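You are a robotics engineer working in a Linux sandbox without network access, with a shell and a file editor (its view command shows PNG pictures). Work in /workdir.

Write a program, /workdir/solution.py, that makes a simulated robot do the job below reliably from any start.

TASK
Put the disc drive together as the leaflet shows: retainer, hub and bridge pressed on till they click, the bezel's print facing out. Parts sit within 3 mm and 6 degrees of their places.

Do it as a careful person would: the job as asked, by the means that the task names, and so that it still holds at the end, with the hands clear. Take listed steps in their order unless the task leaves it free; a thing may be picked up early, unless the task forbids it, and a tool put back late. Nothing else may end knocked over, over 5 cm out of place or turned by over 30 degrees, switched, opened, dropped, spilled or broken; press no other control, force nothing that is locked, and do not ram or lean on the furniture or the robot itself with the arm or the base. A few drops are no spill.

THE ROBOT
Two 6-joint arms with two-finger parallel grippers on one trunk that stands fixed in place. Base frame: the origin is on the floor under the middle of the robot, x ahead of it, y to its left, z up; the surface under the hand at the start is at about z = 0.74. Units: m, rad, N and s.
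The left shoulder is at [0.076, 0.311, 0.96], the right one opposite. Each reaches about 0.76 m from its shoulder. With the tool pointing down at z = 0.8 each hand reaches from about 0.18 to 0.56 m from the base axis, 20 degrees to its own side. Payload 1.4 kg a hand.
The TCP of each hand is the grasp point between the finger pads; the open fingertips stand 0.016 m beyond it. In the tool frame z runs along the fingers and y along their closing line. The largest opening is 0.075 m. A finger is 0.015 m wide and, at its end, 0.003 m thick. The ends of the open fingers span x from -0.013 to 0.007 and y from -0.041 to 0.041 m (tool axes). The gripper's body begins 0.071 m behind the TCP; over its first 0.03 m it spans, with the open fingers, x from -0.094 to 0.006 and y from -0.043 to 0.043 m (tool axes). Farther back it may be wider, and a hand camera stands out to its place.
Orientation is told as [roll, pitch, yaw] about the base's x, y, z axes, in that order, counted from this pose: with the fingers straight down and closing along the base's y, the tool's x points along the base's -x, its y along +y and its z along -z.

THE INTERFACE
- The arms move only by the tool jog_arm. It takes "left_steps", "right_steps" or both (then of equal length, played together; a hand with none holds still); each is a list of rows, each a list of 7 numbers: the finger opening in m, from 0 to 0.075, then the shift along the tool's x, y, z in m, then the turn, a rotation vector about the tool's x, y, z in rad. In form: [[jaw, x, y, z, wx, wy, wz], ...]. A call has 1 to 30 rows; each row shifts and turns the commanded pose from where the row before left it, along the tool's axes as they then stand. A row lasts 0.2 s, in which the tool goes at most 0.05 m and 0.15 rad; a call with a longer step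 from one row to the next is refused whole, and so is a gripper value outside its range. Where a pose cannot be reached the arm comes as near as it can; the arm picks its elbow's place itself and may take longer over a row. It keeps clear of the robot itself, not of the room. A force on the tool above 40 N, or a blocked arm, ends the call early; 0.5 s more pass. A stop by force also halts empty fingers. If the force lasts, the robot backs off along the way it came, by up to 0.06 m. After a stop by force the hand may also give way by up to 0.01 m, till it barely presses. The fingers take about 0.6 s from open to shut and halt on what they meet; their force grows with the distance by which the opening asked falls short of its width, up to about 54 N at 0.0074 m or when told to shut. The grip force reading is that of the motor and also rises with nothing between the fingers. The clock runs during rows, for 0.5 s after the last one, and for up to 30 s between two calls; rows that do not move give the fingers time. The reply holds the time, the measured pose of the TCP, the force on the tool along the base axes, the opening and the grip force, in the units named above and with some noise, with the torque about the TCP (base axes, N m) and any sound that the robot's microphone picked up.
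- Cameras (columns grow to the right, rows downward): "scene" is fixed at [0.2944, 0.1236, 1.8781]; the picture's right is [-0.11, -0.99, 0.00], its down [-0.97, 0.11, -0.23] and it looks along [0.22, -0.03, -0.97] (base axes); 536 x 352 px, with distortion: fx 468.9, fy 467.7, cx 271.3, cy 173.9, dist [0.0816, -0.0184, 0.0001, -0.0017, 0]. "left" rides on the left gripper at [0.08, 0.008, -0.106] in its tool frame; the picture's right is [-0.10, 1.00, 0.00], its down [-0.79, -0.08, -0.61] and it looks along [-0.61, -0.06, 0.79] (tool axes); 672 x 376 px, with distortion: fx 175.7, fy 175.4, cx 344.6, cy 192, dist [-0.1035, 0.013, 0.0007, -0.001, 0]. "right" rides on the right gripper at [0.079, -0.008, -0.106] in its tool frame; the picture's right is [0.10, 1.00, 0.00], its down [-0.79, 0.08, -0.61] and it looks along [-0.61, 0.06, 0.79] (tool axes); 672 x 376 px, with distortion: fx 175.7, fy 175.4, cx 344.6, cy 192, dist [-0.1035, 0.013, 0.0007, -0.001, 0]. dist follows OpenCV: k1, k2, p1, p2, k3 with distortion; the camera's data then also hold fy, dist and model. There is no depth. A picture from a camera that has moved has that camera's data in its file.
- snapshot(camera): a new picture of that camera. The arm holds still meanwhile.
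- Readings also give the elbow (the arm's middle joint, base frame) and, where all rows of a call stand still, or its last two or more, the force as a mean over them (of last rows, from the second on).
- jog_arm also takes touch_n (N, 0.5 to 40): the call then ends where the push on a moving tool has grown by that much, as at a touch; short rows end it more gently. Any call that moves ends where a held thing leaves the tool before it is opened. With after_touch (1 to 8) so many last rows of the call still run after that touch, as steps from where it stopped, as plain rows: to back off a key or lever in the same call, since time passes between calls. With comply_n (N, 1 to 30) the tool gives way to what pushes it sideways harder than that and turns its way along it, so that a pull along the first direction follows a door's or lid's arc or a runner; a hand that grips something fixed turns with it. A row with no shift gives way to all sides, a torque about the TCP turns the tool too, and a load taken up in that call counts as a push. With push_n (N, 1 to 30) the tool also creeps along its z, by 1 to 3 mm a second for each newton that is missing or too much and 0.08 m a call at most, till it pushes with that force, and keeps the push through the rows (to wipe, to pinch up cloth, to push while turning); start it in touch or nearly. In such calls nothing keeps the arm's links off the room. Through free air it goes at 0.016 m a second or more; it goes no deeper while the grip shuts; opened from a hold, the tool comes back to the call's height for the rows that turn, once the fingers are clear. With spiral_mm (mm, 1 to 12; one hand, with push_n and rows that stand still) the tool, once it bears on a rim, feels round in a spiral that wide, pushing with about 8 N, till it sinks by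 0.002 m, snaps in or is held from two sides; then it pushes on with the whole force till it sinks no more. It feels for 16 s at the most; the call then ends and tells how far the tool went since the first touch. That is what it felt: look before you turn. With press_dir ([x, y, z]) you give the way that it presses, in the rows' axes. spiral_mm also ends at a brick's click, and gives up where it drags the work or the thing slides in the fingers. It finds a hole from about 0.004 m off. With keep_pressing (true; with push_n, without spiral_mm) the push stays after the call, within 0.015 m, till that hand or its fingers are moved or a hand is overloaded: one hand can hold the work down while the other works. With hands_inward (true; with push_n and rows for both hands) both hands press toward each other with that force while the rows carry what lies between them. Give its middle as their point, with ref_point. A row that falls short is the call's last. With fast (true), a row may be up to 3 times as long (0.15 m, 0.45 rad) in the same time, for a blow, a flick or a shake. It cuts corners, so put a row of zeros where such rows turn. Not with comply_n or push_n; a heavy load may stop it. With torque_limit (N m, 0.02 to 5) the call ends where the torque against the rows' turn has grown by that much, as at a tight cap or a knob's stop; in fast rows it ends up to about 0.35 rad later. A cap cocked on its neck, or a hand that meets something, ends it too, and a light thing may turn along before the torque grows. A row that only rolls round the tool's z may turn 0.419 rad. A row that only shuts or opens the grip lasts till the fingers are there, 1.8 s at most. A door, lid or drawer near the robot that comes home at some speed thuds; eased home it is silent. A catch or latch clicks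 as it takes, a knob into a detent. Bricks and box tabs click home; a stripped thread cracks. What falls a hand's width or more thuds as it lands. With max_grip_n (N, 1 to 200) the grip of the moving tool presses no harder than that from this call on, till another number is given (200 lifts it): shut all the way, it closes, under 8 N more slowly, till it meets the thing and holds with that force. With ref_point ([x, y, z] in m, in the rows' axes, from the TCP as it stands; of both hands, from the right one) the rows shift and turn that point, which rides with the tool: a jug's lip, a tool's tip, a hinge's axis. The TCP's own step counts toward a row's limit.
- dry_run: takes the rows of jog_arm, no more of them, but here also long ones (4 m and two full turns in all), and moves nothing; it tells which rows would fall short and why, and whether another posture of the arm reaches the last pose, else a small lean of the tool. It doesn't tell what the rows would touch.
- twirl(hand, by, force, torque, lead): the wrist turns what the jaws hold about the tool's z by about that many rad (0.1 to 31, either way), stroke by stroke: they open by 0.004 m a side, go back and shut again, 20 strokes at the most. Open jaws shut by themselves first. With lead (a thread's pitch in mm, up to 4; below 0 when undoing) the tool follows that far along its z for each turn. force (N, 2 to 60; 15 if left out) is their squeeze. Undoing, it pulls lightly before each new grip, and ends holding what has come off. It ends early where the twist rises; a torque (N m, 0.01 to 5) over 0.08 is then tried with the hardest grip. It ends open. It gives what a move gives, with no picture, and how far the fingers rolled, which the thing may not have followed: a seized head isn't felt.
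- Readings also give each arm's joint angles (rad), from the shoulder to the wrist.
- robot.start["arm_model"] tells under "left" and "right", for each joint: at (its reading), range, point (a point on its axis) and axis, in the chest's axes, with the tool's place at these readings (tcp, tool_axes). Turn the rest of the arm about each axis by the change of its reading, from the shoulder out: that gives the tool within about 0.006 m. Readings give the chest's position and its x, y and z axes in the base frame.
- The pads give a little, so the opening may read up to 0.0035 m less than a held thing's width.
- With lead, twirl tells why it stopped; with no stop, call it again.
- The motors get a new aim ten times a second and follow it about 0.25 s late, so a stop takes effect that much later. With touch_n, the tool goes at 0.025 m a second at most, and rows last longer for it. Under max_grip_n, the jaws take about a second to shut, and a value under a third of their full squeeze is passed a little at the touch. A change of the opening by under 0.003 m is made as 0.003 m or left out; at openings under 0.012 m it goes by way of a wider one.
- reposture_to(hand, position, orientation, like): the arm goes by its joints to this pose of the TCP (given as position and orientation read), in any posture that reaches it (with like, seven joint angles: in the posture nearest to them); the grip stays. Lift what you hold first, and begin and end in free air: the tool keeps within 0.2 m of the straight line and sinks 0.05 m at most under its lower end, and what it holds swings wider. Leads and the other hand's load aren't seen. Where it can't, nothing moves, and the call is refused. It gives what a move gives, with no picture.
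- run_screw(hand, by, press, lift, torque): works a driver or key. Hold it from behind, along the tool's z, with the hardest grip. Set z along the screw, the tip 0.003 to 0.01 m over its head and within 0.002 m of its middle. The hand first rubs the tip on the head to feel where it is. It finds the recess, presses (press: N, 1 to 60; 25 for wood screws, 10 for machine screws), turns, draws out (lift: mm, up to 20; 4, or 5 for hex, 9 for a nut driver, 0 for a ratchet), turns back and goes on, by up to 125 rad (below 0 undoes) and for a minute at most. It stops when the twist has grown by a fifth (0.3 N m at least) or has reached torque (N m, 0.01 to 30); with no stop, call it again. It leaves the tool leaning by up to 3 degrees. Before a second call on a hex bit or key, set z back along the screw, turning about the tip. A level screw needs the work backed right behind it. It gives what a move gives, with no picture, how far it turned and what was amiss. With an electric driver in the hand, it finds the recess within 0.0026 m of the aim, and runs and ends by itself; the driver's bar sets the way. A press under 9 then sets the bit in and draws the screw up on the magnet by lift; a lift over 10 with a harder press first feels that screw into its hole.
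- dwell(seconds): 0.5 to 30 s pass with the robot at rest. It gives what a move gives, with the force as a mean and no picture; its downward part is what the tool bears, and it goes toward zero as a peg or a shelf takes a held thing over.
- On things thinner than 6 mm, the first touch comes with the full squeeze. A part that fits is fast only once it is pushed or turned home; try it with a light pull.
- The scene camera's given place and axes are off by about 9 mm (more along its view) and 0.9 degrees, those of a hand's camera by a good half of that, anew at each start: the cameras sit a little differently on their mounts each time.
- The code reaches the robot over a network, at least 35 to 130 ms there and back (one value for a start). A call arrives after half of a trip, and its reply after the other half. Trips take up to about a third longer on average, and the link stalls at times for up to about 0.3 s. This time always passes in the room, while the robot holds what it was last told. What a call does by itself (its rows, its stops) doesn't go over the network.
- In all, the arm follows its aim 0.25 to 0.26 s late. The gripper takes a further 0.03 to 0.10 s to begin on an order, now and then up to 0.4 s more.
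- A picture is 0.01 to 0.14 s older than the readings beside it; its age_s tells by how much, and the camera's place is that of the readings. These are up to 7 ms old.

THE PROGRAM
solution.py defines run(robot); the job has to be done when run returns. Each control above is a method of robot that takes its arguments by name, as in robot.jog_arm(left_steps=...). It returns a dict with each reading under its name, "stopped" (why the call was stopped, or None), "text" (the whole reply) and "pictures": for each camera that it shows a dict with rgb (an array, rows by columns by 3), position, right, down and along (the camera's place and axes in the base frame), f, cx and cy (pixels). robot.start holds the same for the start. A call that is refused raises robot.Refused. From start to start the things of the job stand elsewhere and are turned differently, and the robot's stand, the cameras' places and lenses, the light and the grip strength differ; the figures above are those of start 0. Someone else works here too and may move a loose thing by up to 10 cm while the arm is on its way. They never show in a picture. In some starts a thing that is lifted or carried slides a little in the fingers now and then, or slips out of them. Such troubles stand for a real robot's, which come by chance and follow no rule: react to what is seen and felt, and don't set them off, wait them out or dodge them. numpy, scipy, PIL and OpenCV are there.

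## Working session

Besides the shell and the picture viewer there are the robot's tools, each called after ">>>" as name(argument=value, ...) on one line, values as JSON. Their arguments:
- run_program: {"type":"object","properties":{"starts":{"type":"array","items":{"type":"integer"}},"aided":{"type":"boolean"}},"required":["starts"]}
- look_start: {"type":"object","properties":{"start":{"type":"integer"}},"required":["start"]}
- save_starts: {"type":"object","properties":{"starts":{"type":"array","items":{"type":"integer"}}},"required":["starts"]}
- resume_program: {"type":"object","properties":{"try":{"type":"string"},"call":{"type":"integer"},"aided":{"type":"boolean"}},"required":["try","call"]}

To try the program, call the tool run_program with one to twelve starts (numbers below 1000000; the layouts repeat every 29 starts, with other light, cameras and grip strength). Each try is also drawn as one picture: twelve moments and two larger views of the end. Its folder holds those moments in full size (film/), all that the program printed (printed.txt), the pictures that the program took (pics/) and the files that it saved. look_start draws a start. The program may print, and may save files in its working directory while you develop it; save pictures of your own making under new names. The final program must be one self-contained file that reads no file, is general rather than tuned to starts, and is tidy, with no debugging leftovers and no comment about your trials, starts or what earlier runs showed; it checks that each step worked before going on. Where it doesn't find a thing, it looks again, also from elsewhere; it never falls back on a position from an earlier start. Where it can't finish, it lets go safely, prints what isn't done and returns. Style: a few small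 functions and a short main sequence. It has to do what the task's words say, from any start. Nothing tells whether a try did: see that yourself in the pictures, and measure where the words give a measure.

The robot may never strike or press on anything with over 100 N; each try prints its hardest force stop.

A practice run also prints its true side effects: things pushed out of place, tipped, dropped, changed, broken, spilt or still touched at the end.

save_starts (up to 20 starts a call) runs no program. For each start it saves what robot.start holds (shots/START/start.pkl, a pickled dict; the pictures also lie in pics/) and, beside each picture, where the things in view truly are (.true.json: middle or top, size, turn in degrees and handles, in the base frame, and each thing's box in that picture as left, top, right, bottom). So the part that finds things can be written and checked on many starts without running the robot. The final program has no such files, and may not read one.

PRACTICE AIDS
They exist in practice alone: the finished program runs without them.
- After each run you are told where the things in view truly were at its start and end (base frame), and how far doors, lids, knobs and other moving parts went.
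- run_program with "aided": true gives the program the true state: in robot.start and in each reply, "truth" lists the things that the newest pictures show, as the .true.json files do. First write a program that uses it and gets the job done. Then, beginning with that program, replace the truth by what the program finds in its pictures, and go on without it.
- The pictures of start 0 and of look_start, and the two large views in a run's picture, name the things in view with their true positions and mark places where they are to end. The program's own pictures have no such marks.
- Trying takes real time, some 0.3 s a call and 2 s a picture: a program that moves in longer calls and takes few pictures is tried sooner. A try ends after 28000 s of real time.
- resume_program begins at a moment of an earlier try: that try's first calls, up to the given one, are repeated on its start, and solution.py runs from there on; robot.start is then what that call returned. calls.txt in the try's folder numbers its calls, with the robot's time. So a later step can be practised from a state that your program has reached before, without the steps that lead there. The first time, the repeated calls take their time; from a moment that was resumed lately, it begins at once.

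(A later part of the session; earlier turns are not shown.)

```bash
cd /workdir && cat src/c_models.py src/c_parts.py
```

```text
# ---------------------------------------------------------------- models of the parts and the gripper (mm)

BLACK, DARK, HOLE, ANY = (55, 52, 54), (45, 45, 45), (20, 20, 20), (np.nan,) * 3
STEEL, TIN, BRASS, MOTOR = (110, 110, 110), (125, 126, 128), (170, 145, 75), (130, 127, 108)
WHITE, GREY, SLATE = (195, 195, 193), (120, 124, 132), (78, 80, 84)
ORANGE, BLUE, RED, YELLOW = (178, 103, 45), (48, 100, 165), (168, 58, 52), (187, 156, 56)


def box(x0, x1, y0, y1, z0, z1, colour):
    return list(itertools.product((x0, x1), (y0, y1), (z0, z1))), colour


def lathe(x, y, rings, colour):
    angles = np.linspace(0, 2 * np.pi, 12 if rings[0][0] < 4 else 28, endpoint=False)
    return [(x + r * np.cos(a), y + r * np.sin(a), z) for a in angles for r, z in rings], colour


def drum(x, y, z0, z1, r, colour):
    return lathe(x, y, [(r, z0), (r, z1)], colour)


def spot(x, y, z, r, colour):
    return drum(x, y, z - 0.5, z + 0.05, r, colour)


def pin(x, y, z0, z1):
    return lathe(x, y, [(1.5, z0), (1.5, z1 - 1.2), (0.6, z1)], STEEL)


def frame_shape():
    solids = [box(-74.5, 74.5, -106.6, 106.6, 0, 3.8, BLACK), box(-74.5, 74.5, 103.3, 106.6, 3.8, 21, BLACK),
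              drum(-58.4, -56, 3.8, 10.2, 4.5, BRASS), box(43, 62.7, -70.8, -41, 3.8, 5, (45, 85, 50)),
              box(49.6, 56.8, -62.5, -49.2, 5, 9.7, WHITE)]
    for k in (-1, 1):
        solids += [box(71 * k, 74.5 * k, -106.6, 106.6, 3.8, 21, BLACK),
                   box(62 * k, 74.5 * k, -7.8, 19.4, 3.8, 45.8, BLACK),
                   box(58 * k, 71 * k, -106.6, -102.6, 3.8, 21, BLACK),
                   box(58 * k, 71 * k, -91.1, -87.1, 3.8, 21, BLACK),
                   pin(68 * k, 6, 45.8, 54), pin(40 * k, -10, 3.8, 22), pin(40 * k, 80, 3.8, 22)]
    for x, boss, tip in ((-36, 5, 20), (-10, 9.8, 25), (19, 14.5, 36)):
        solids += [drum(x, -56, 3.8, boss, 5, BLACK), pin(x, -56, boss, tip)]
    return Shape(*solids)


def deck_shape():
    solids = [box(-50, 50, -55, 55, 0, 2.6, TIN), drum(0, -29, 2.6, 14, 12, MOTOR), pin(0, -29, 14, 22),
              box(-15.5, 15.5, 2, 33.5, 2.6, 16.4, SLATE), box(-8, 8, 9.3, 25.3, 16.4, 17.4, BLACK),
              spot(0, 17.3, 17.4, 3, BLUE), box(-8, 8, 33.5, 51, 2.6, 2.9, (170, 105, 45)),
              ([(35 + x, z, 7 + y) for x, y, z in drum(0, 0, 5, 27, 5, None)[0]], MOTOR)]
    for k in (-1, 1):
        solids += [spot(40 * k, y, 2.6, 2.8, ANY) for y in (-45, 45)]
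        solids += [box(16.9 * k, 22.1 * k, y - 2.6, y + 2.6, 2.6, 10, (35, 35, 35)) for y in (-8.9, 50.2)]
    return Shape(*solids)


def gear_shape(radius, colour):
    return Shape(drum(0, 0, 0, 4, radius, colour), drum(0, 0, 4, 14, 7.2, colour), spot(0, 0, 14, 2.2, HOLE))


def damper_shape(colour):
    return Shape(lathe(0, 0, [(6, 0), (7, 1.2), (7, 9.5), (6, 10.7)], colour), spot(0, 0, 10.7, 2.2, HOLE))


@functools.cache
def gripper_shape(opening, mirror):
    """The fingers and their rail in the tool's axes."""
    half, solids = opening / MM / 2, []
    for k in (-1, 1):
        root = (5.02, -94, 3.91, 23.98, -68.01) if k == mirror else (5.75, -94, 3.91, 25.27, -61.13)
        cuts = [(5.32, -6.86, 0.17, 2.92, 15.5), (4.31, -24.29, 0.12, 7.6, -8.08),
                (6.03, -67.14, 3.85, 23.39, -50.97), root]
        rings = [[(x - 0.49 * k * mirror, k * (y + half), z + 0.61 * k * mirror) for x in (x0, x1) for y in (y0, y1)]
                 for x0, x1, y0, y1, z in cuts]
        solids += [(a + b, DARK) for a, b in zip(rings, rings[1:])]
    return Shape(*solids, box(-27, 5, mirror * (half - 35), mirror * (half + 5), -68, -63.2, DARK),
                 box(-21.7, 4.3, mirror * (half - 35), mirror * (half - 5), -79, -68, DARK),
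                 box(-14.9, -2.9, -mirror * 37.9, mirror * 42, -80.7, -69.7, DARK))


@functools.cache
def hand_points(opening, mirror):
    fingers = gripper_shape(opening, mirror)
    return np.vstack([np.unique(fingers.corners, axis=0), fingers.points[::12], PALM.points[::8], CAMERA.points[::4]])


FRAME, DECK = frame_shape(), deck_shape()
RETAINER = Shape(lathe(0, 0, [(6.3, 0), (7, 10), (6, 11)], RED))
HUB = Shape(drum(0, 0, 0, 9, 14, (68, 68, 68)), lathe(0, 0, [(7.5, 9), (5, 13)], BRASS))
CLAMP = Shape(drum(0, 0, 8, 16.5, 15.8, WHITE), drum(0, 0, 0, 8, 9, (120, 120, 115)), spot(0, 0, 16.5, 9, ANY))
BRIDGE = Shape(box(-75, 75, -19, 19, 0, 7.5, SLATE), spot(0, 0, 7.5, 11, ANY),
               spot(-68, 0, 7.5, 2.3, HOLE), spot(68, 0, 7.5, 2.3, HOLE))
BEZEL = Shape((box(-70, 70, -5, 5, 1.5, 26.5, ANY)[0] + box(-70, 70, -4.2, 4.2, 0, 28, ANY)[0], (160, 163, 163)),
              box(41, 55, -5.1, -4, 8.5, 13.5, (80, 150, 230)))
PALM = Shape(box(-85, -16, -46, 46, -100, -73, DARK), box(-16, -8, -46, 46, -100, -86, DARK),
             drum(-44, 0, -170, -93, 31, DARK))
CAMERA = Shape(box(64, 100, -22, 22, -130, -92, DARK), box(-15, 64, -10, 10, -135, -105, DARK))
ROUND, ACROSS, ALONG = np.arange(24) * np.pi / 12, (0, np.pi), (np.pi / 2, -np.pi / 2)


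@dataclass
class Hold:
    point: tuple                 # where the fingertips go (mm)
    width: float                 # what lies between them (mm)
    yaws: tuple = tuple(ROUND)
    rests: bool = True           # whether the fingertips rest on something there
    leans: tuple = (0,)          # how far the closing line may slope


@dataclass(eq=False)
class Part:
    name: str
    shape: Shape
    seat: tuple                  # its place in the frame (mm)
    depth: float                 # how far it slides down there (mm)
    holds: list                  # the first is the one for seating it
    turns: int = 0               # in how many yaws it fits; 0 for a round part
    clicks: bool = False
    hole: float = 0              # the height of the dark hole in its top (mm)
    pose: np.ndarray = None      # where it was last seen
    gripped: np.ndarray = None   # its pose in the tool's axes as it was felt
    in_hand: np.ndarray = None   # its pose in the tool's axes while it is held
    in_frame: np.ndarray = None  # its pose in the frame's axes once it is mounted

    @property
    def radius(self):
        return norm(self.shape.corners[:, :2], axis=1).max()

    def spread(self, xy, z, tilt, yaw):
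        return spread(xy, z, tilt, yaw if self.turns else 1e-4)


def frame_part():
    return Part('frame', FRAME, (0, 0, 0), 0, [Hold((x, 6, 27), 12.5, ALONG, False) for x in (-68.3, 68.3)]
                + [Hold((x, 6, 25), 27, ACROSS, False) for x in (-68.3, 68.3)], 1)


def leaflet():
    """The parts in the order of the leaflet's steps."""
    small, pinion = [Hold((0, 0, 0), 14)], [Hold((0, 0, 4), 14)]
    deck = [Hold((0, 17.7, 2.6), 30, ACROSS), Hold((0, -29, 2.6), 24)]
    bridge = [Hold((x, 0, 0), 38, ACROSS) for x in (0, -45, 45)] + [Hold((x, 0, 0), 65, ALONG) for x in (-43, 43)]
    bezel = [Hold((x, 0, 0), 10, ACROSS, leans=np.arange(-8, 9) / 10) for x in (0, -45, 45)]
    blue, orange = damper_shape(BLUE), damper_shape(ORANGE)
    return [Part('blue damper', blue, (-40, 80, 4), 18, small, hole=10.7),
            Part('blue damper', blue, (40, 80, 4), 18, small, hole=10.7),
            Part('orange damper', orange, (-40, -10, 4), 18, small, hole=10.7),
            Part('orange damper', orange, (40, -10, 4), 18, small, hole=10.7),
            Part('white gear', gear_shape(17, WHITE), (-36, -56, 5), 15, pinion, hole=14),
            Part('yellow gear', gear_shape(19, YELLOW), (-10, -56, 10), 15, pinion, hole=14),
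            Part('grey gear', gear_shape(22, GREY), (19, -56, 15), 21, pinion, hole=14),
            Part('retainer', RETAINER, (19, -56, 29), 7, small, clicks=True),
            Part('deck', DECK, (0, 35, 15), 7, deck, 1),
            Part('hub', HUB, (0, 6, 29), 8, [Hold((0, 0, 0), 28)], clicks=True),
            Part('bridge', BRIDGE, (0, 6, 46), 8, bridge, 2, clicks=True),
            Part('clamp', CLAMP, (0, 6, 46), 8, [Hold((0, 0, 10), 32, rests=False)]),
            Part('bezel', BEZEL, (0, -97, 4), 17, bezel, 1)]
```

```bash
cd /workdir && cat src/d_arm.py src/e_table.py
```

```text
# ---------------------------------------------------------------- one arm

JOINTS = [0, 1, 3, 4, 5, 6]
SHOULDER, ELBOW, WRIST = 1, 2, 3
DOWN = np.diag([-1.0, 1, -1])
TIP = np.array([-0.5, 0, 15.5]) * MM
WIDE = 0.075
STIFFNESS = np.array([80, 80, 80, 10, 10, 10])
LEAST_STEP = np.array([5, 7, 12, 0.8, 0.8, 1.5]) * 1e-3


class Trouble(Exception):
    """A step did not work out."""


class Arm:
    """Kinematics and joint moves. self.error holds the joint offsets and the shift of the arm's foot."""

    def __init__(self, robot, side, start):
        model, chest = start['arm_model'][side], np.array(start['chest position'])
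        self.robot, self.side, self.mirror = robot, side, 1 if side == 'left' else -1
        self.zero, self.limits = np.array(model['at'])[JOINTS], np.array(model['range'])[JOINTS] + [0.05, -0.05]
        self.limits[ELBOW, 0] = 0.5
        self.pivots, self.axes = np.array(model['point'])[JOINTS] + chest, unit(np.array(model['axis'])[JOINTS])
        self.home = pose(model['tcp'] + chest, Rotation.from_matrix(np.transpose(model['tool_axes'])).as_matrix())
        square = np.array([0, 0, 1, 1, 1, 0]) * np.pi / 2
        self.home, self.axes, self.pivots = self.chain(square)
        self.zero, self.error, self.slack, self.held = square, np.zeros(12), np.eye(4), None
        self.friction = np.array([[-10, -30, -18, -20, -14, -17], [10, 23, 16, 18, 14, 17]]) * 1e-3
        self.read(start)
        self.aim, self.jaw, self.clicks, self.gain = self.q, WIDE, 0, 1.0
        self.usual = self.inverse(pose((0.4, 0.15 * self.mirror, 0.85), DOWN))

    def read(self, reply):
        self.q = np.array(reply[self.side + '_joint angles'])[JOINTS]
        self.width = reply[self.side + '_grip_width']
        self.force = np.array(reply[self.side + '_wrist_force'])  # DEV

    def chain(self, q):
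        T, axes, pivots = np.eye(4), [], []
        for axis, pivot, angle in zip(self.axes, self.pivots, q - self.zero):
            axes.append(T[:3, :3] @ axis)
            pivots.append(apply(T, pivot))
            R = turn(axis * angle)
            T = T @ pose(pivot - R @ pivot, R)
        return T @ self.home, np.array(axes), np.array(pivots)

    def forward(self, q):
        return self.chain(q)[0]

    def jacobian(self, q):
        """How the fingertips shift and turn with each joint."""
        T, axes, pivots = self.chain(q)
        return np.c_[np.cross(axes, apply(T, TIP) - pivots), axes].T

    def inverse(self, goals):
        """Joint angles for one pose or many; out of reach, the elbow comes out stretched beyond its limit."""
        wrist = np.r_[self.pivots[5, :2], self.pivots[4, 2]]
        motion = goals @ inv(self.home)
        x, y, z = (motion[..., :3, :] @ np.r_[wrist, 1] - self.pivots[0]).T
        swing = np.arctan2(y, x)
        level = (motion[..., 0, :3] + 1j * motion[..., 1, :3]).T * np.exp(-1j * swing)
        pitch, sway = np.arctan2(level[2].real, motion[..., 2, 2]), -np.arcsin(np.clip(level[2].imag, -1, 1))
        foot, upper, fore, hand = np.diff([*self.pivots[:4], wrist], axis=0) @ [1, 0, 1j]
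        span = np.hypot(x, y) + 1j * z - foot - hand * np.exp(-1j * pitch)
        bend = (abs(span) ** 2 - abs(upper) ** 2 - abs(fore) ** 2) / (2 * abs(upper * fore))
        elbow = np.angle(fore / upper) + np.arccos(np.clip(bend, -1, 1))
        shoulder = np.angle((upper + fore * np.exp(-1j * elbow)) / span)
        turns = [swing, shoulder, elbow, pitch - shoulder - elbow, sway, np.arctan2(level[0].imag, level[1].imag)]
        return self.zero + np.sign(self.axes.sum(1)) * np.transpose(turns)

    def footing(self, error):
        drift = self.forward(self.usual)[:3, 3] - self.forward(self.usual + error[:6])[:3, 3]
        return pose(self.pivots[0] + drift) @ step(error[6:]) @ pose(-self.pivots[0])

    def true_pose(self, q, error):
        return self.footing(error) @ self.forward(q + error[:6])

    @property
    def tool(self):
        """Where the tool truly is; self.slack is what the latest picture added to the readings."""
        return self.true_pose(self.q, self.error) @ self.slack

    def solve(self, goals):
        """The joint readings at which the tool truly is at a pose, or at each of many."""
        return self.inverse(inv(self.footing(self.error)) @ goals @ inv(self.slack)) - self.error[:6]

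    def margin(self, q):
        """How far the joints stay from their limits."""
        return np.minimum(q - self.limits[:, 0], self.limits[:, 1] - q).min(-1)

    def rows(self, aims):
        poses = [self.forward(q) for q in (self.aim, *aims)]
        return {self.side + '_steps': [[float(self.jaw), *unstep(inv(A) @ B).tolist()] for A, B in zip(poses, poses[1:])]}

    def allows(self, aims):
        """Whether the robot's own body leaves room for these joint aims."""
        return 'fall short' not in self.robot.dry_run(**self.rows(aims))['text']

    def play(self, aims, **options):
        """Send joint aims, one a row."""
        path = [self.aim]
        for q in np.clip(aims, *(self.limits + [-0.045, 0.045]).T):
            way = unstep(inv(self.forward(path[-1])) @ self.forward(q))
            path += list(np.linspace(path[-1], q, int(max(norm(way[:3]) / 0.046, norm(way[3:]) / 0.142)) + 2)[1:])
        for first in range(1, len(path), 30):
            part = path[first:first + 30]
            if not self.allows(part):
                raise Trouble('the arm would meet the robot')
            reply = self.robot.jog_arm(**self.rows(part), **options)
            self.read(reply)
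            self.aim = self.q if reply['stopped'] else part[-1]
            self.clicks += len(re.findall('snap|click', reply['text']))
            heard(self, reply, part)  # DEV
            if reply['stopped']:
                raise Trouble(reply['stopped'])

    def lead(self, way):
        """How far the aim must run ahead of each joint that is to turn that way."""
        return np.where(way > 0, self.friction[1], self.friction[0])

    def follow(self, path, rest=2):
        """Go along joint positions. The last row takes the strain off, so that nothing creeps on."""
        ways = np.diff([self.q, *path], axis=0)
        aims = [q + self.lead(way) for q, way in zip(path, ways)]
        aims += aims[-1:] * rest + [path[-1] + self.friction.mean(0)]
        self.play(np.where(abs(ways).max(0) > 1e-6, aims, self.ease()))

    def ease(self):
        """The present aim, less any strain."""
        slack = self.q + self.friction.mean(0)
        return np.where(abs(self.aim - slack) < 0.008, self.aim, slack)

    def share(self, way, still):
        """The same motion of the fingertips, as nearly as it goes with some joints left still."""
        J = self.jacobian(self.q + way / 2) * np.array([1, 1, 0.05 if still[SHOULDER] else 1, 0.02, 0.02, 0.1])[:, None]
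        return np.linalg.lstsq(J * ~still, J @ way, rcond=1e-9)[0] * ~still

    def nudge(self, way):
        """A small step in free air, from which the joints' friction is learnt."""
        way = way * (abs(way) >= LEAST_STEP)
        goal = self.q + way
        self.follow([goal])
        log('   nudge', way * 1e3, 'left', (goal - self.q) * 1e3)  # DEV
        for j in np.flatnonzero(way):
            k = int(way[j] > 0)
            size = abs(self.friction[k, j] + 0.3 * np.clip(goal[j] - self.q[j], -0.012, 0.012))
            self.friction[k, j] = np.sign(way[j]) * np.clip(size, 0.002, 0.05)

    def glide(self, *goals, pace=0.012):
        """Go along straight lines through poses nearby."""
        poses = [self.tool]
        for goal in goals:
            way = unstep(inv(poses[-1]) @ goal)
            n = int(max(norm(way[:3]) / pace, norm(way[3:]) / 0.1)) + 1
            poses += [poses[-1] @ step(way * (i + 1) / n) for i in range(n)]
        path = self.solve(poses[1:])
        if self.margin(path[-1]) < -0.02:
            raise Trouble('out of reach')
        still = abs(path - self.q).max(0) < LEAST_STEP
        self.follow([self.q + self.share(q - self.q, still) for q in path])

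    def travel(self, goal):
        """Go by the joints to a pose, the fingertips never below the straight line."""
        end = self.solve(goal)
        if self.margin(end) < -0.02:
            raise Trouble('out of reach')
        speed = self.jacobian((self.q + end) / 2) @ (end - self.q)
        n = int(max(norm(speed[:3]) / 0.035, norm(speed[3:]) / 0.13)) + 1
        height = lambda q: apply(self.forward(q), TIP)[2]
        path = []
        for t in np.r_[np.arange(0.5, n), n] / n:
            q = self.q + t * (end - self.q)
            sag = (1 - t) * height(self.q) + t * height(end) - height(q)
            q[SHOULDER] += max(sag, 0) / min(self.jacobian(q)[2, SHOULDER], -0.1)
            path.append(q)
        self.follow(path)

    def grip(self, jaw, **options):
        self.jaw = min(jaw, WIDE)
        self.play([self.ease()] * (3 if jaw else 8), **options)
# ---------------------------------------------------------------- maps of the table

GRAIN = 2 * MM
CELLS = np.dstack([*np.mgrid[0.15:0.87:GRAIN, -0.56:0.56:GRAIN], np.full((360, 560), TABLE)])
LEVELS = np.r_[4:60:4, 120] * MM
BARE, MAT = np.full(3, 0.6), np.array([0.25, 0.37, 0.31])


def cell_of(points):
    index = np.clip((points[..., :2] - CELLS[0, 0, :2]) / GRAIN + 0.5, 0, np.subtract(CELLS.shape[:2], 1))
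    return np.int32(index[..., 0]), np.int32(index[..., 1])


def disc(radius):
    return cv2.getStructuringElement(cv2.MORPH_ELLIPSE, (2 * round(radius / GRAIN) + 1,) * 2)


def from_above(view, height=0.0, things=()):
    """A picture laid onto a level plane over the table, and how well it shows each cell."""
    Q = apply(inv(view.pose) @ up(height), CELLS)
    seen, sight = view.colours(Q, view.among(things))
    sharpness = (view.pose[2, 3] - TABLE) * 0.09 / norm(Q, axis=2) ** 3
    return seen, cv2.erode(np.uint8(sight), disc(4 * MM)) * np.clip(sharpness - 0.15, 0, 1)


def white_balance(view):
    seen, weight = from_above(view)
    return BARE / np.median(seen[(weight > 0) & (abs(CELLS[..., :2] - [0.31, 0]) < [0.06, 0.2]).all(2)], axis=0)


def blend(layers, feature, doubt):
    """The weighted mean of a feature of pictures seen from above."""
    total = sum(np.atleast_3d(feature(seen)) * weight[..., None] for seen, weight in layers)
    return np.float32(total / (doubt + sum(weight for _, weight in layers))[..., None])


def patches(mask, least):
    """The outlines of the patches in a map that are larger than some area."""
    mask = cv2.morphologyEx(np.uint8(mask), cv2.MORPH_OPEN, disc(4 * MM))
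    outlines = cv2.findContours(mask, cv2.RETR_EXTERNAL, cv2.CHAIN_APPROX_SIMPLE)[0]
    return [outline for outline in outlines if cv2.contourArea(outline) * GRAIN ** 2 > least]


def gap_to(mask):
    return np.minimum(cv2.distanceTransform(np.uint8(mask == 0), cv2.DIST_L2, 5) * GRAIN - GRAIN / 2, 1)


class Table:
    """Where other people's things stand to either side, and where the mat's rim runs."""

    def __init__(self, views=(), things=()):
        self.taken, self.rim = np.zeros((2, *CELLS.shape[:2]), np.uint8)
        if views:
            layers = [from_above(view, 0, things) for view in views]
            match = lambda seen: np.maximum(likeness(seen, BARE, 0.09), likeness(seen, MAT, 0.09))
            foreign = blend(layers, lambda seen: match(seen) < 0.35, 0.01)[..., 0] > 0.7
            green = blend(layers, lambda seen: likeness(seen, MAT, 0.07) > 0.6, 0.01)[..., 0] > 0.5
            cv2.fillPoly(self.taken, patches(foreign, 0.006), 1)
            cv2.polylines(self.rim, [cv2.convexHull(outline) for outline in patches(green, 0.01)], True, 1)
            for side in self.taken[:, 200::-1], self.taken[:, -200:]:
                np.maximum.accumulate(side, axis=1, out=side)

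    def room(self):
        """How far each cell is from where nothing should be put down."""
        beside = ~self.rim.any(0) & (abs(CELLS[..., 1]) > 0.15)
        return np.min([gap_to(self.taken) - 0.04, 1.5 * gap_to(self.rim), gap_to(beside)], axis=0)


class Relief:
    """The heights of what stands on the table, as distance maps layer by layer."""

    def __init__(self, things, taken=0):
        heights = np.zeros(CELLS.shape[:2], np.float32)
        for hull in sorted((apply(T, hull) for shape, T in things for hull in shape.hulls), key=lambda h: h[:, 2].max()):
            cv2.fillConvexPoly(heights, cv2.convexHull(np.c_[cell_of(hull)[::-1]]), hull[:, 2].max() - TABLE)
        self.gaps = np.dstack([gap_to((heights > level - 2 * MM) | taken) for level in LEVELS])

    def clearance(self, points):
        above = np.maximum(points[..., 2:] - TABLE - LEVELS, 0)
        return np.hypot(np.maximum(self.gaps[cell_of(points)], 0), above).min(-1)
```

```bash
cd /workdir && cat src/f_cell.py src/g_plan.py src/h_move.py
```

```text
# ---------------------------------------------------------------- both arms, their cameras and the frame

PLAY = np.array([3, 3, 4, 5, 5, 4]) * 1e-3


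class Cell:
    """Keeps the frame's pose and both arms' reading errors in one Kalman filter."""

    def __init__(self, robot, start):
        self.robot = robot
        self.arms = [Arm(robot, side, start) for side in ('left', 'right')]
        sigma = [0.015, 0.02, 0.02, 0.05, 0.04, 0.03] + [0.005] * 3 + [0.008] * 3
        self.cov = np.diag(np.square(sigma * 2 + [0] * 6))
        self.frame, self.parts, self.table = frame_part(), leaflet(), Table()
        self.rng, self.whim = np.random.default_rng(0), 0.0
        for arm in self.arms:
            picture = start['pictures'][arm.side]
            axes = np.transpose([picture[k] for k in ('right', 'down', 'along')])
            arm.mount = inv(arm.forward(arm.q)) @ pose(picture['position'], Rotation.from_matrix(axes).as_matrix())
            view = View(picture)
            view.pose = arm.mount
            T, quality, _ = locate(view, gripper_shape(arm.width, arm.mirror), np.eye(4),
                                   adjoint(arm.mount) @ spread(3, 6, 0.0055, 0.0055), tries=12, good=0.6)
            arm.mount = inv(T) @ arm.mount
            log('mount', arm.side, quality, unstep(T) * 1e3)  # DEV

    def scene(self, but=None):
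        """Shape and pose of everything that is known."""
        for arm in self.arms:
            if arm.held:
                arm.held.pose = arm.tool @ arm.held.in_hand
        for part in self.parts:
            if part.in_frame is not None:
                part.pose = self.frame.pose @ part.in_frame
        return [(p.shape, p.pose) for p in [self.frame, *self.parts] if p is not but and p.pose is not None]

    def unmounted(self):
        return [part for part in self.parts if part.in_frame is None]

    def loose(self):
        return [part for part in self.unmounted() if part.pose is not None]

    def relief(self, but=None):
        return Relief(self.scene(but), self.table.taken)

    def jostle(self):
        """The frame may have been pushed a little."""
        self.cov[24:, 24:] += spread(1.5, 0.05, 0.0005, 0.012) ** 2

    def frame_moved(self, by):
        self.frame.pose = flat(*self.frame.pose[:2, 3], TABLE, yaw_of(self.frame.pose))
        self.cov[24:] = self.cov[:, 24:] = 0
        self.cov[24:, 24:] = spread(by, 0.5, 0.004, by / 150) ** 2

    def look(self, arm, track=False):
        reply = self.robot.snapshot(camera=arm.side)
        view = View(reply['pictures'][arm.side], arm.gain)
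        view.truth = reply.get('truth')  # DEV
        view.arm, view.q, arm.slack = arm, arm.q, np.eye(4)
        view.hand = [(shape, inv(arm.mount)) for shape in (gripper_shape(arm.width, arm.mirror), PALM)]
        view.pose = arm.tool @ arm.mount
        view.quality = track and self.track(view)
        arm.slack = inv(arm.tool) @ view.pose @ inv(arm.mount)
        record(self, arm, view)  # DEV
        return view

    def track(self, view, guess=None):
        """Fit the frame in a picture and learn from it."""
        arm = view.arm
        own = slice(0, 12) if arm is self.arms[0] else slice(12, 24)
        view.pose = arm.true_pose(view.q, arm.error) @ arm.mount
        seen = lambda error: inv(arm.true_pose(view.q, error) @ arm.mount) @ self.frame.pose
        expect = inv(seen(arm.error))
        H = np.c_[np.zeros((6, 24)), np.eye(6)]
        H[:, own] = np.transpose([unstep(expect @ seen(arm.error + 1e-5 * e)) * 1e5 for e in np.eye(12)])
        loose = H[:, own][:, :6] * PLAY
        S = H @ self.cov @ H.T + loose @ loose.T + spread(0.5, 0.5, 0.002, 0.002) ** 2
        guess, others, fits = self.frame.pose if guess is None else guess, self.scene(but=self.frame), []
        for width in (1.5, 5):
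            if not fits or fits[0][1] < 0.45:
                fits.append(locate(view, FRAME, guess, np.linalg.cholesky(S) * width, others, tries=3))
        T, quality, cov = fits[-1] if fits[-1][1] > fits[0][1] + 0.08 else fits[0]
        if quality < (0.3 if arm.held else 0.42):
            return 0
        miss, in_camera = unstep(inv(self.frame.pose) @ T), inv(view.pose) @ T
        S = S + 4 * cov
        odd = miss @ np.linalg.solve(S, miss)
        K = self.cov @ H.T @ np.linalg.inv(S * max(1, odd / 15))
        change, self.cov = K @ miss, self.cov - K @ H @ self.cov
        for i, each in enumerate(self.arms):
            each.error = each.error + change[12 * i:12 * i + 12]
        self.frame.pose = self.frame.pose @ step(change[24:])
        view.pose = self.frame.pose @ inv(in_camera)
        view.odd = odd  # DEV
        return quality
# ---------------------------------------------------------------- choosing grasps and places

PITCHES = -np.arange(19) / 20
BENCH = flat(0.345, 0, TABLE, -np.pi / 2)  # here both hands reach the frame with their fingers upright
GAPE = 16 * MM


@dataclass(eq=False)
class Grasp:
    arm: Arm
    hold: Hold
    tool: np.ndarray  # the tool's pose in the part's axes
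    opening: float
    lean: float
    cost: float


def hold_pose(hold, yaw, pitch, lean=0):
    """Tool pose and opening with the lowest corner of the fingertips at the hold's height and the pads around it."""
    x = (8 * min(1, -pitch / 0.5) - 1.5) * MM
    tool = up((5.3 * MM - x) * np.sin(-pitch)) @ pose(R=turn((0, pitch, 0)) @ DOWN) @ pose((-x, 0, -TIP[2]))
    opening = min(hold.width * MM + GAPE + 12 * MM * abs(np.sin(lean)), WIDE)
    slope = pose((0, 3 * MM * np.sin(lean), (opening / 2 + 3 * MM) * abs(np.sin(lean))), turn((lean, 0, 0)))
    return flat(*np.array(hold.point) * MM, yaw) @ slope @ tool, opening


def strain(arm, tools):
    """How awkward each tool pose is: near the joints' limits, the trunk or the table."""
    q = arm.solve(tools)
    margin = np.minimum(arm.margin(q), arm.margin(arm.solve(up(0.03) @ tools)))
    camera, rail = (tools @ [0.085, 0, -0.112, 1]).T, (tools @ [-0.08, 0, -0.085, 1]).T
    excess = [0.15 - margin, (1.2 - q[:, ELBOW]) / 2, q[:, ELBOW] - 2.45, 10 * (0.21 - np.minimum(camera[0], rail[0])),
              10 * (TABLE + 0.035 - camera[2])]
    cost = 4 * np.maximum(excess, 0).sum(0) + 0.15 * abs(q[:, 5])
    return np.where((margin > 0.02) & (camera[2] > TABLE + 0.015), cost, np.inf)


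def crowding(relief, arm, tool, opening):
    near = np.exp(-relief.clearance(apply(tool, hand_points(opening, arm.mirror))) / 0.004)
    return 3 * near.max() + 30 * near.mean()


def grasps(cell, part, holds, pitches):
    """The ways to take a part, the best first."""
    relief, found = cell.relief(but=part), []
    for hold, arm in itertools.product(holds, cell.arms):
        ways = np.array(list(itertools.product(hold.yaws, pitches, hold.leans if pitches is PITCHES else [0])))
        tools, openings = zip(*(hold_pose(hold, *way) for way in ways))
        costs = strain(arm, part.pose @ tools) + 1.5 * norm(ways[:, 1:] * [1, 2], axis=1) + 0.5 * (hold is not holds[0])
        costs += cell.whim * (cell.rng.random(len(costs)) + cell.rng.random()) / 2
        for i in np.flatnonzero(np.isfinite(costs)):
            cost = costs[i] + crowding(relief, arm, part.pose @ tools[i], openings[i])
            found.append(Grasp(arm, hold, tools[i], openings[i], ways[i, 2], cost))
    return sorted(found, key=lambda grasp: grasp.cost)


def seats(part):
    """The poses in the frame's axes in which a part may end."""
    return np.array([flat(*np.array(part.seat) * MM, yaw) for yaw in (ACROSS[:part.turns] or ROUND)])


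def plan_seating(cell, part):
    """Cost, grasp and seat of the best way to carry a part straight to its seat with the fingers nearly upright."""
    relief, plans = cell.relief(but=part), [(np.inf, None, None)]
    for pitch in PITCHES[:5]:
        found = grasps(cell, part, part.holds[:1], [pitch])
        for arm in cell.arms:
            for grasp in [g for g in found if g.arm is arm][:2 if part.turns else 1]:
                tools = cell.frame.pose @ seats(part) @ grasp.tool
                tight = np.array([crowding(relief, arm, up(3 * MM) @ tool, grasp.opening - 6 * MM) for tool in tools])
                costs = 2 * strain(arm, tools) + 0.5 * (tight - tight.min())
                plans.append((grasp.cost + costs.min(), grasp, seats(part)[costs.argmin()]))
    return min(plans, key=lambda plan: plan[0])


def free_places(cell, part):
    """Poses on the table with room around them, and how unhandy each is for seating the part later."""
    draws = cell.rng.uniform([0.26, -0.4, -np.pi], [0.55, 0.4, np.pi], (6000, 3))
    places = np.array([flat(x, y, TABLE, yaw) for x, y, yaw in draws])
    room = np.minimum(cell.table.room(), Relief([*cell.scene(), (FRAME, BENCH)]).gaps[..., 0])
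    room = np.array([room[cell_of(apply(place, part.shape.skin[:300]))].min() for place in places])
    places, room, handy = places[room > 0.008], room[room > 0.008], np.inf
    for arm, yaw in itertools.product(cell.arms, part.holds[0].yaws[::1 if part.turns else 4]):
        tool = hold_pose(part.holds[0], yaw, 0)[0]
        handy = np.minimum(handy, strain(arm, places @ tool) + 2 * strain(arm, BENCH @ seats(part) @ tool).min())
    return places, np.minimum(handy, 4 + 10 * abs(places[:, 1, 3])) + 8 * np.exp(-room / 0.01)


def best_place(relief, arm, tool, places, costs):
    """Cost and pose of the best of some places to put a part that is held like this."""
    costs = costs + strain(arm, places @ tool)
    options = [(costs[i] + crowding(relief, arm, places[i] @ tool, 0.05), places[i]) for i in np.argsort(costs)[:12]]
    return min(options, key=lambda option: option[0], default=(np.inf, None))


def plan_shift(cell, part, places, costs):
    """The best grasp for carrying a part to one of the places."""
    found, relief = grasps(cell, part, part.holds, PITCHES), cell.relief(but=part)
    plans = [(g.cost + best_place(relief, g.arm, g.tool, places, costs)[0], g) for g in found[:8] + found[8:240:6]]
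    cost, grasp = min(plans, key=lambda plan: plan[0], default=(np.inf, None))
    if not np.isfinite(cost):
        raise Trouble(f'the {part.name} is out of reach')
    log('SHIFT', part.name, grasp.arm.side, grasp.hold.point, 'tilt', np.pi - tilt_of(grasp.tool), 'lean', grasp.lean, 'cost', grasp.cost, cost - grasp.cost, 'elbow', grasp.arm.solve(part.pose @ grasp.tool)[2], part.pose[:2, 3])  # DEV
    return grasp


def in_the_way(cell, part, grasp):
    """The loose parts that the hand would touch."""
    hand = apply(part.pose @ grasp.tool, hand_points(grasp.opening, grasp.arm.mirror))
    return [other for other in cell.loose()
            if other is not part and Relief([(other.shape, other.pose)]).clearance(hand).min() < 2 * MM]
# ---------------------------------------------------------------- careful moves

SAFE, HIGH = TABLE + 0.08, TABLE + 0.165


def raised(arm, tool, height):
    """A pose above the tool's with the fingertips at that height, drawn back and leant as far as the reach needs."""
    tip = apply(tool, TIP)
    out = unit((tip - arm.pivots[0]) * [1, 1, 0])
    top = np.r_[tip[:2], height]
    ways = sorted(itertools.product(np.arange(0, 0.2, 0.005), np.arange(0, 0.5, 0.05)), key=lambda w: w[0] + 0.3 * w[1])
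    for back, lean in ways:
        T = pose(top - back * out, turn(lean * np.cross(out, (0, 0, 1)))) @ pose(-tip) @ tool
        if arm.margin(arm.solve(T)) > 0.02:
            return T
    raise Trouble('out of reach')


def rise(arm, height=SAFE):
    now = apply(arm.tool, TIP)[2]
    if now < height - 0.01:
        arm.glide(raised(arm, arm.tool, min(now + 0.028, height)), raised(arm, arm.tool, height))


def go_over(cell, arm, tool, height=SAFE):
    """Send the other hand aside and go above a pose, high enough to clear what lies on the way."""
    for other in cell.arms:
        if other is not arm:
            park(other)
    relief, load = cell.relief(but=arm.held), hand_points(0.05, arm.mirror)
    if arm.held:
        load = np.r_[load, apply(arm.held.in_hand, arm.held.shape.points[::5])]
    for level in np.arange(height, max(height, HIGH) + 0.01, 0.02):
        start = raised(arm, arm.tool, max(level, apply(arm.tool, TIP)[2]))
        path = np.linspace(arm.solve(start), arm.solve(raised(arm, tool, level)), 20)
        if min(relief.clearance(apply(arm.true_pose(q, arm.error), load)).min() for q in path) > 0.02:
            break
    rise(arm, level)
    arm.travel(raised(arm, tool, level))


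def park(arm):
    aside = flat(0.26, 0.42 * arm.mirror, HIGH + 0.02, 0.3 * arm.mirror) @ pose(R=DOWN)
    if norm(arm.tool[:3, 3] - aside[:3, 3]) > 0.05:
        rise(arm, HIGH)
        arm.travel(aside)


def line_up(arm, measure, tolerance, span, hover=5 * MM):
    """Bring the tool to where a turn of the shoulder alone lowers it onto the measured goal; returns how far."""
    for attempt in range(16):
        way = arm.solve(measure()) - arm.q
        J = arm.jacobian(arm.q)
        way = arm.share(way, (abs(way) < 2 * LEAST_STEP) & [True, False, True, False, False, False])
        height, gap = -J[2, SHOULDER] * way[SHOULDER], -J[2] @ way
        way[SHOULDER] = 0
        off = J @ way
        level = abs(height - hover) < 3.3 * MM
        log('  line_up', attempt, 'height', height * 1e3, 'off', off * 1e3)  # DEV
        if level and norm(off[:2]) + span * abs(off[5]) < tolerance * (1 + attempt / 8):
            return height
        if gap < hover - 4.5 * MM:
            way, height, level = 0 * way, gap, False
        way[SHOULDER] = 0 if level else (hover - height) / J[2, SHOULDER]
        arm.nudge(way)
    raise Trouble('the hand does not settle')


def sink(arm, depth):
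    """Lower the tool by the shoulder alone, the wrist ready to give way; returns how far it fell short."""
    start, way = arm.q, np.zeros(6)
    drop = -arm.jacobian(start)[2]
    way[SHOULDER] = depth / drop[SHOULDER]
    aim = arm.ease()
    aim[SHOULDER] = (start + way + arm.lead(way))[SHOULDER]
    aim[WRIST] += 0.4 * arm.friction[0, WRIST]
    arm.play([aim - way * t for t in (0.75, 0.5, 0.25, 0, 0)])
    short = depth - drop @ (arm.q - start)
    log('  sink', depth * 1e3, 'short', short * 1e3, (arm.q - start) * 1e3)  # DEV
    return short


def touch_down(arm, height):
    """Sink until something bears the hand."""
    for depth in (height + 6 * MM, 8 * MM, 8 * MM):
        if sink(arm, depth) > 4.5 * MM:
            return
    raise Trouble('the hand met nothing')


def press(arm, force):
    """Push straight down with about that force."""
    way = -force * arm.jacobian(arm.q)[2] / STIFFNESS
    way[SHOULDER:WRIST] += arm.lead(way)[SHOULDER:WRIST]
    start = arm.q
    arm.play([start + way * t for t in (0.2, 0.4, 0.6, 0.8, 1, 1, 1)])
    log('  press', force, arm.force, arm.jacobian(arm.q) @ (arm.q - start) * 1e3, arm.clicks)  # DEV
    arm.play([(arm.aim + arm.ease()) / 2, arm.ease()])
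```

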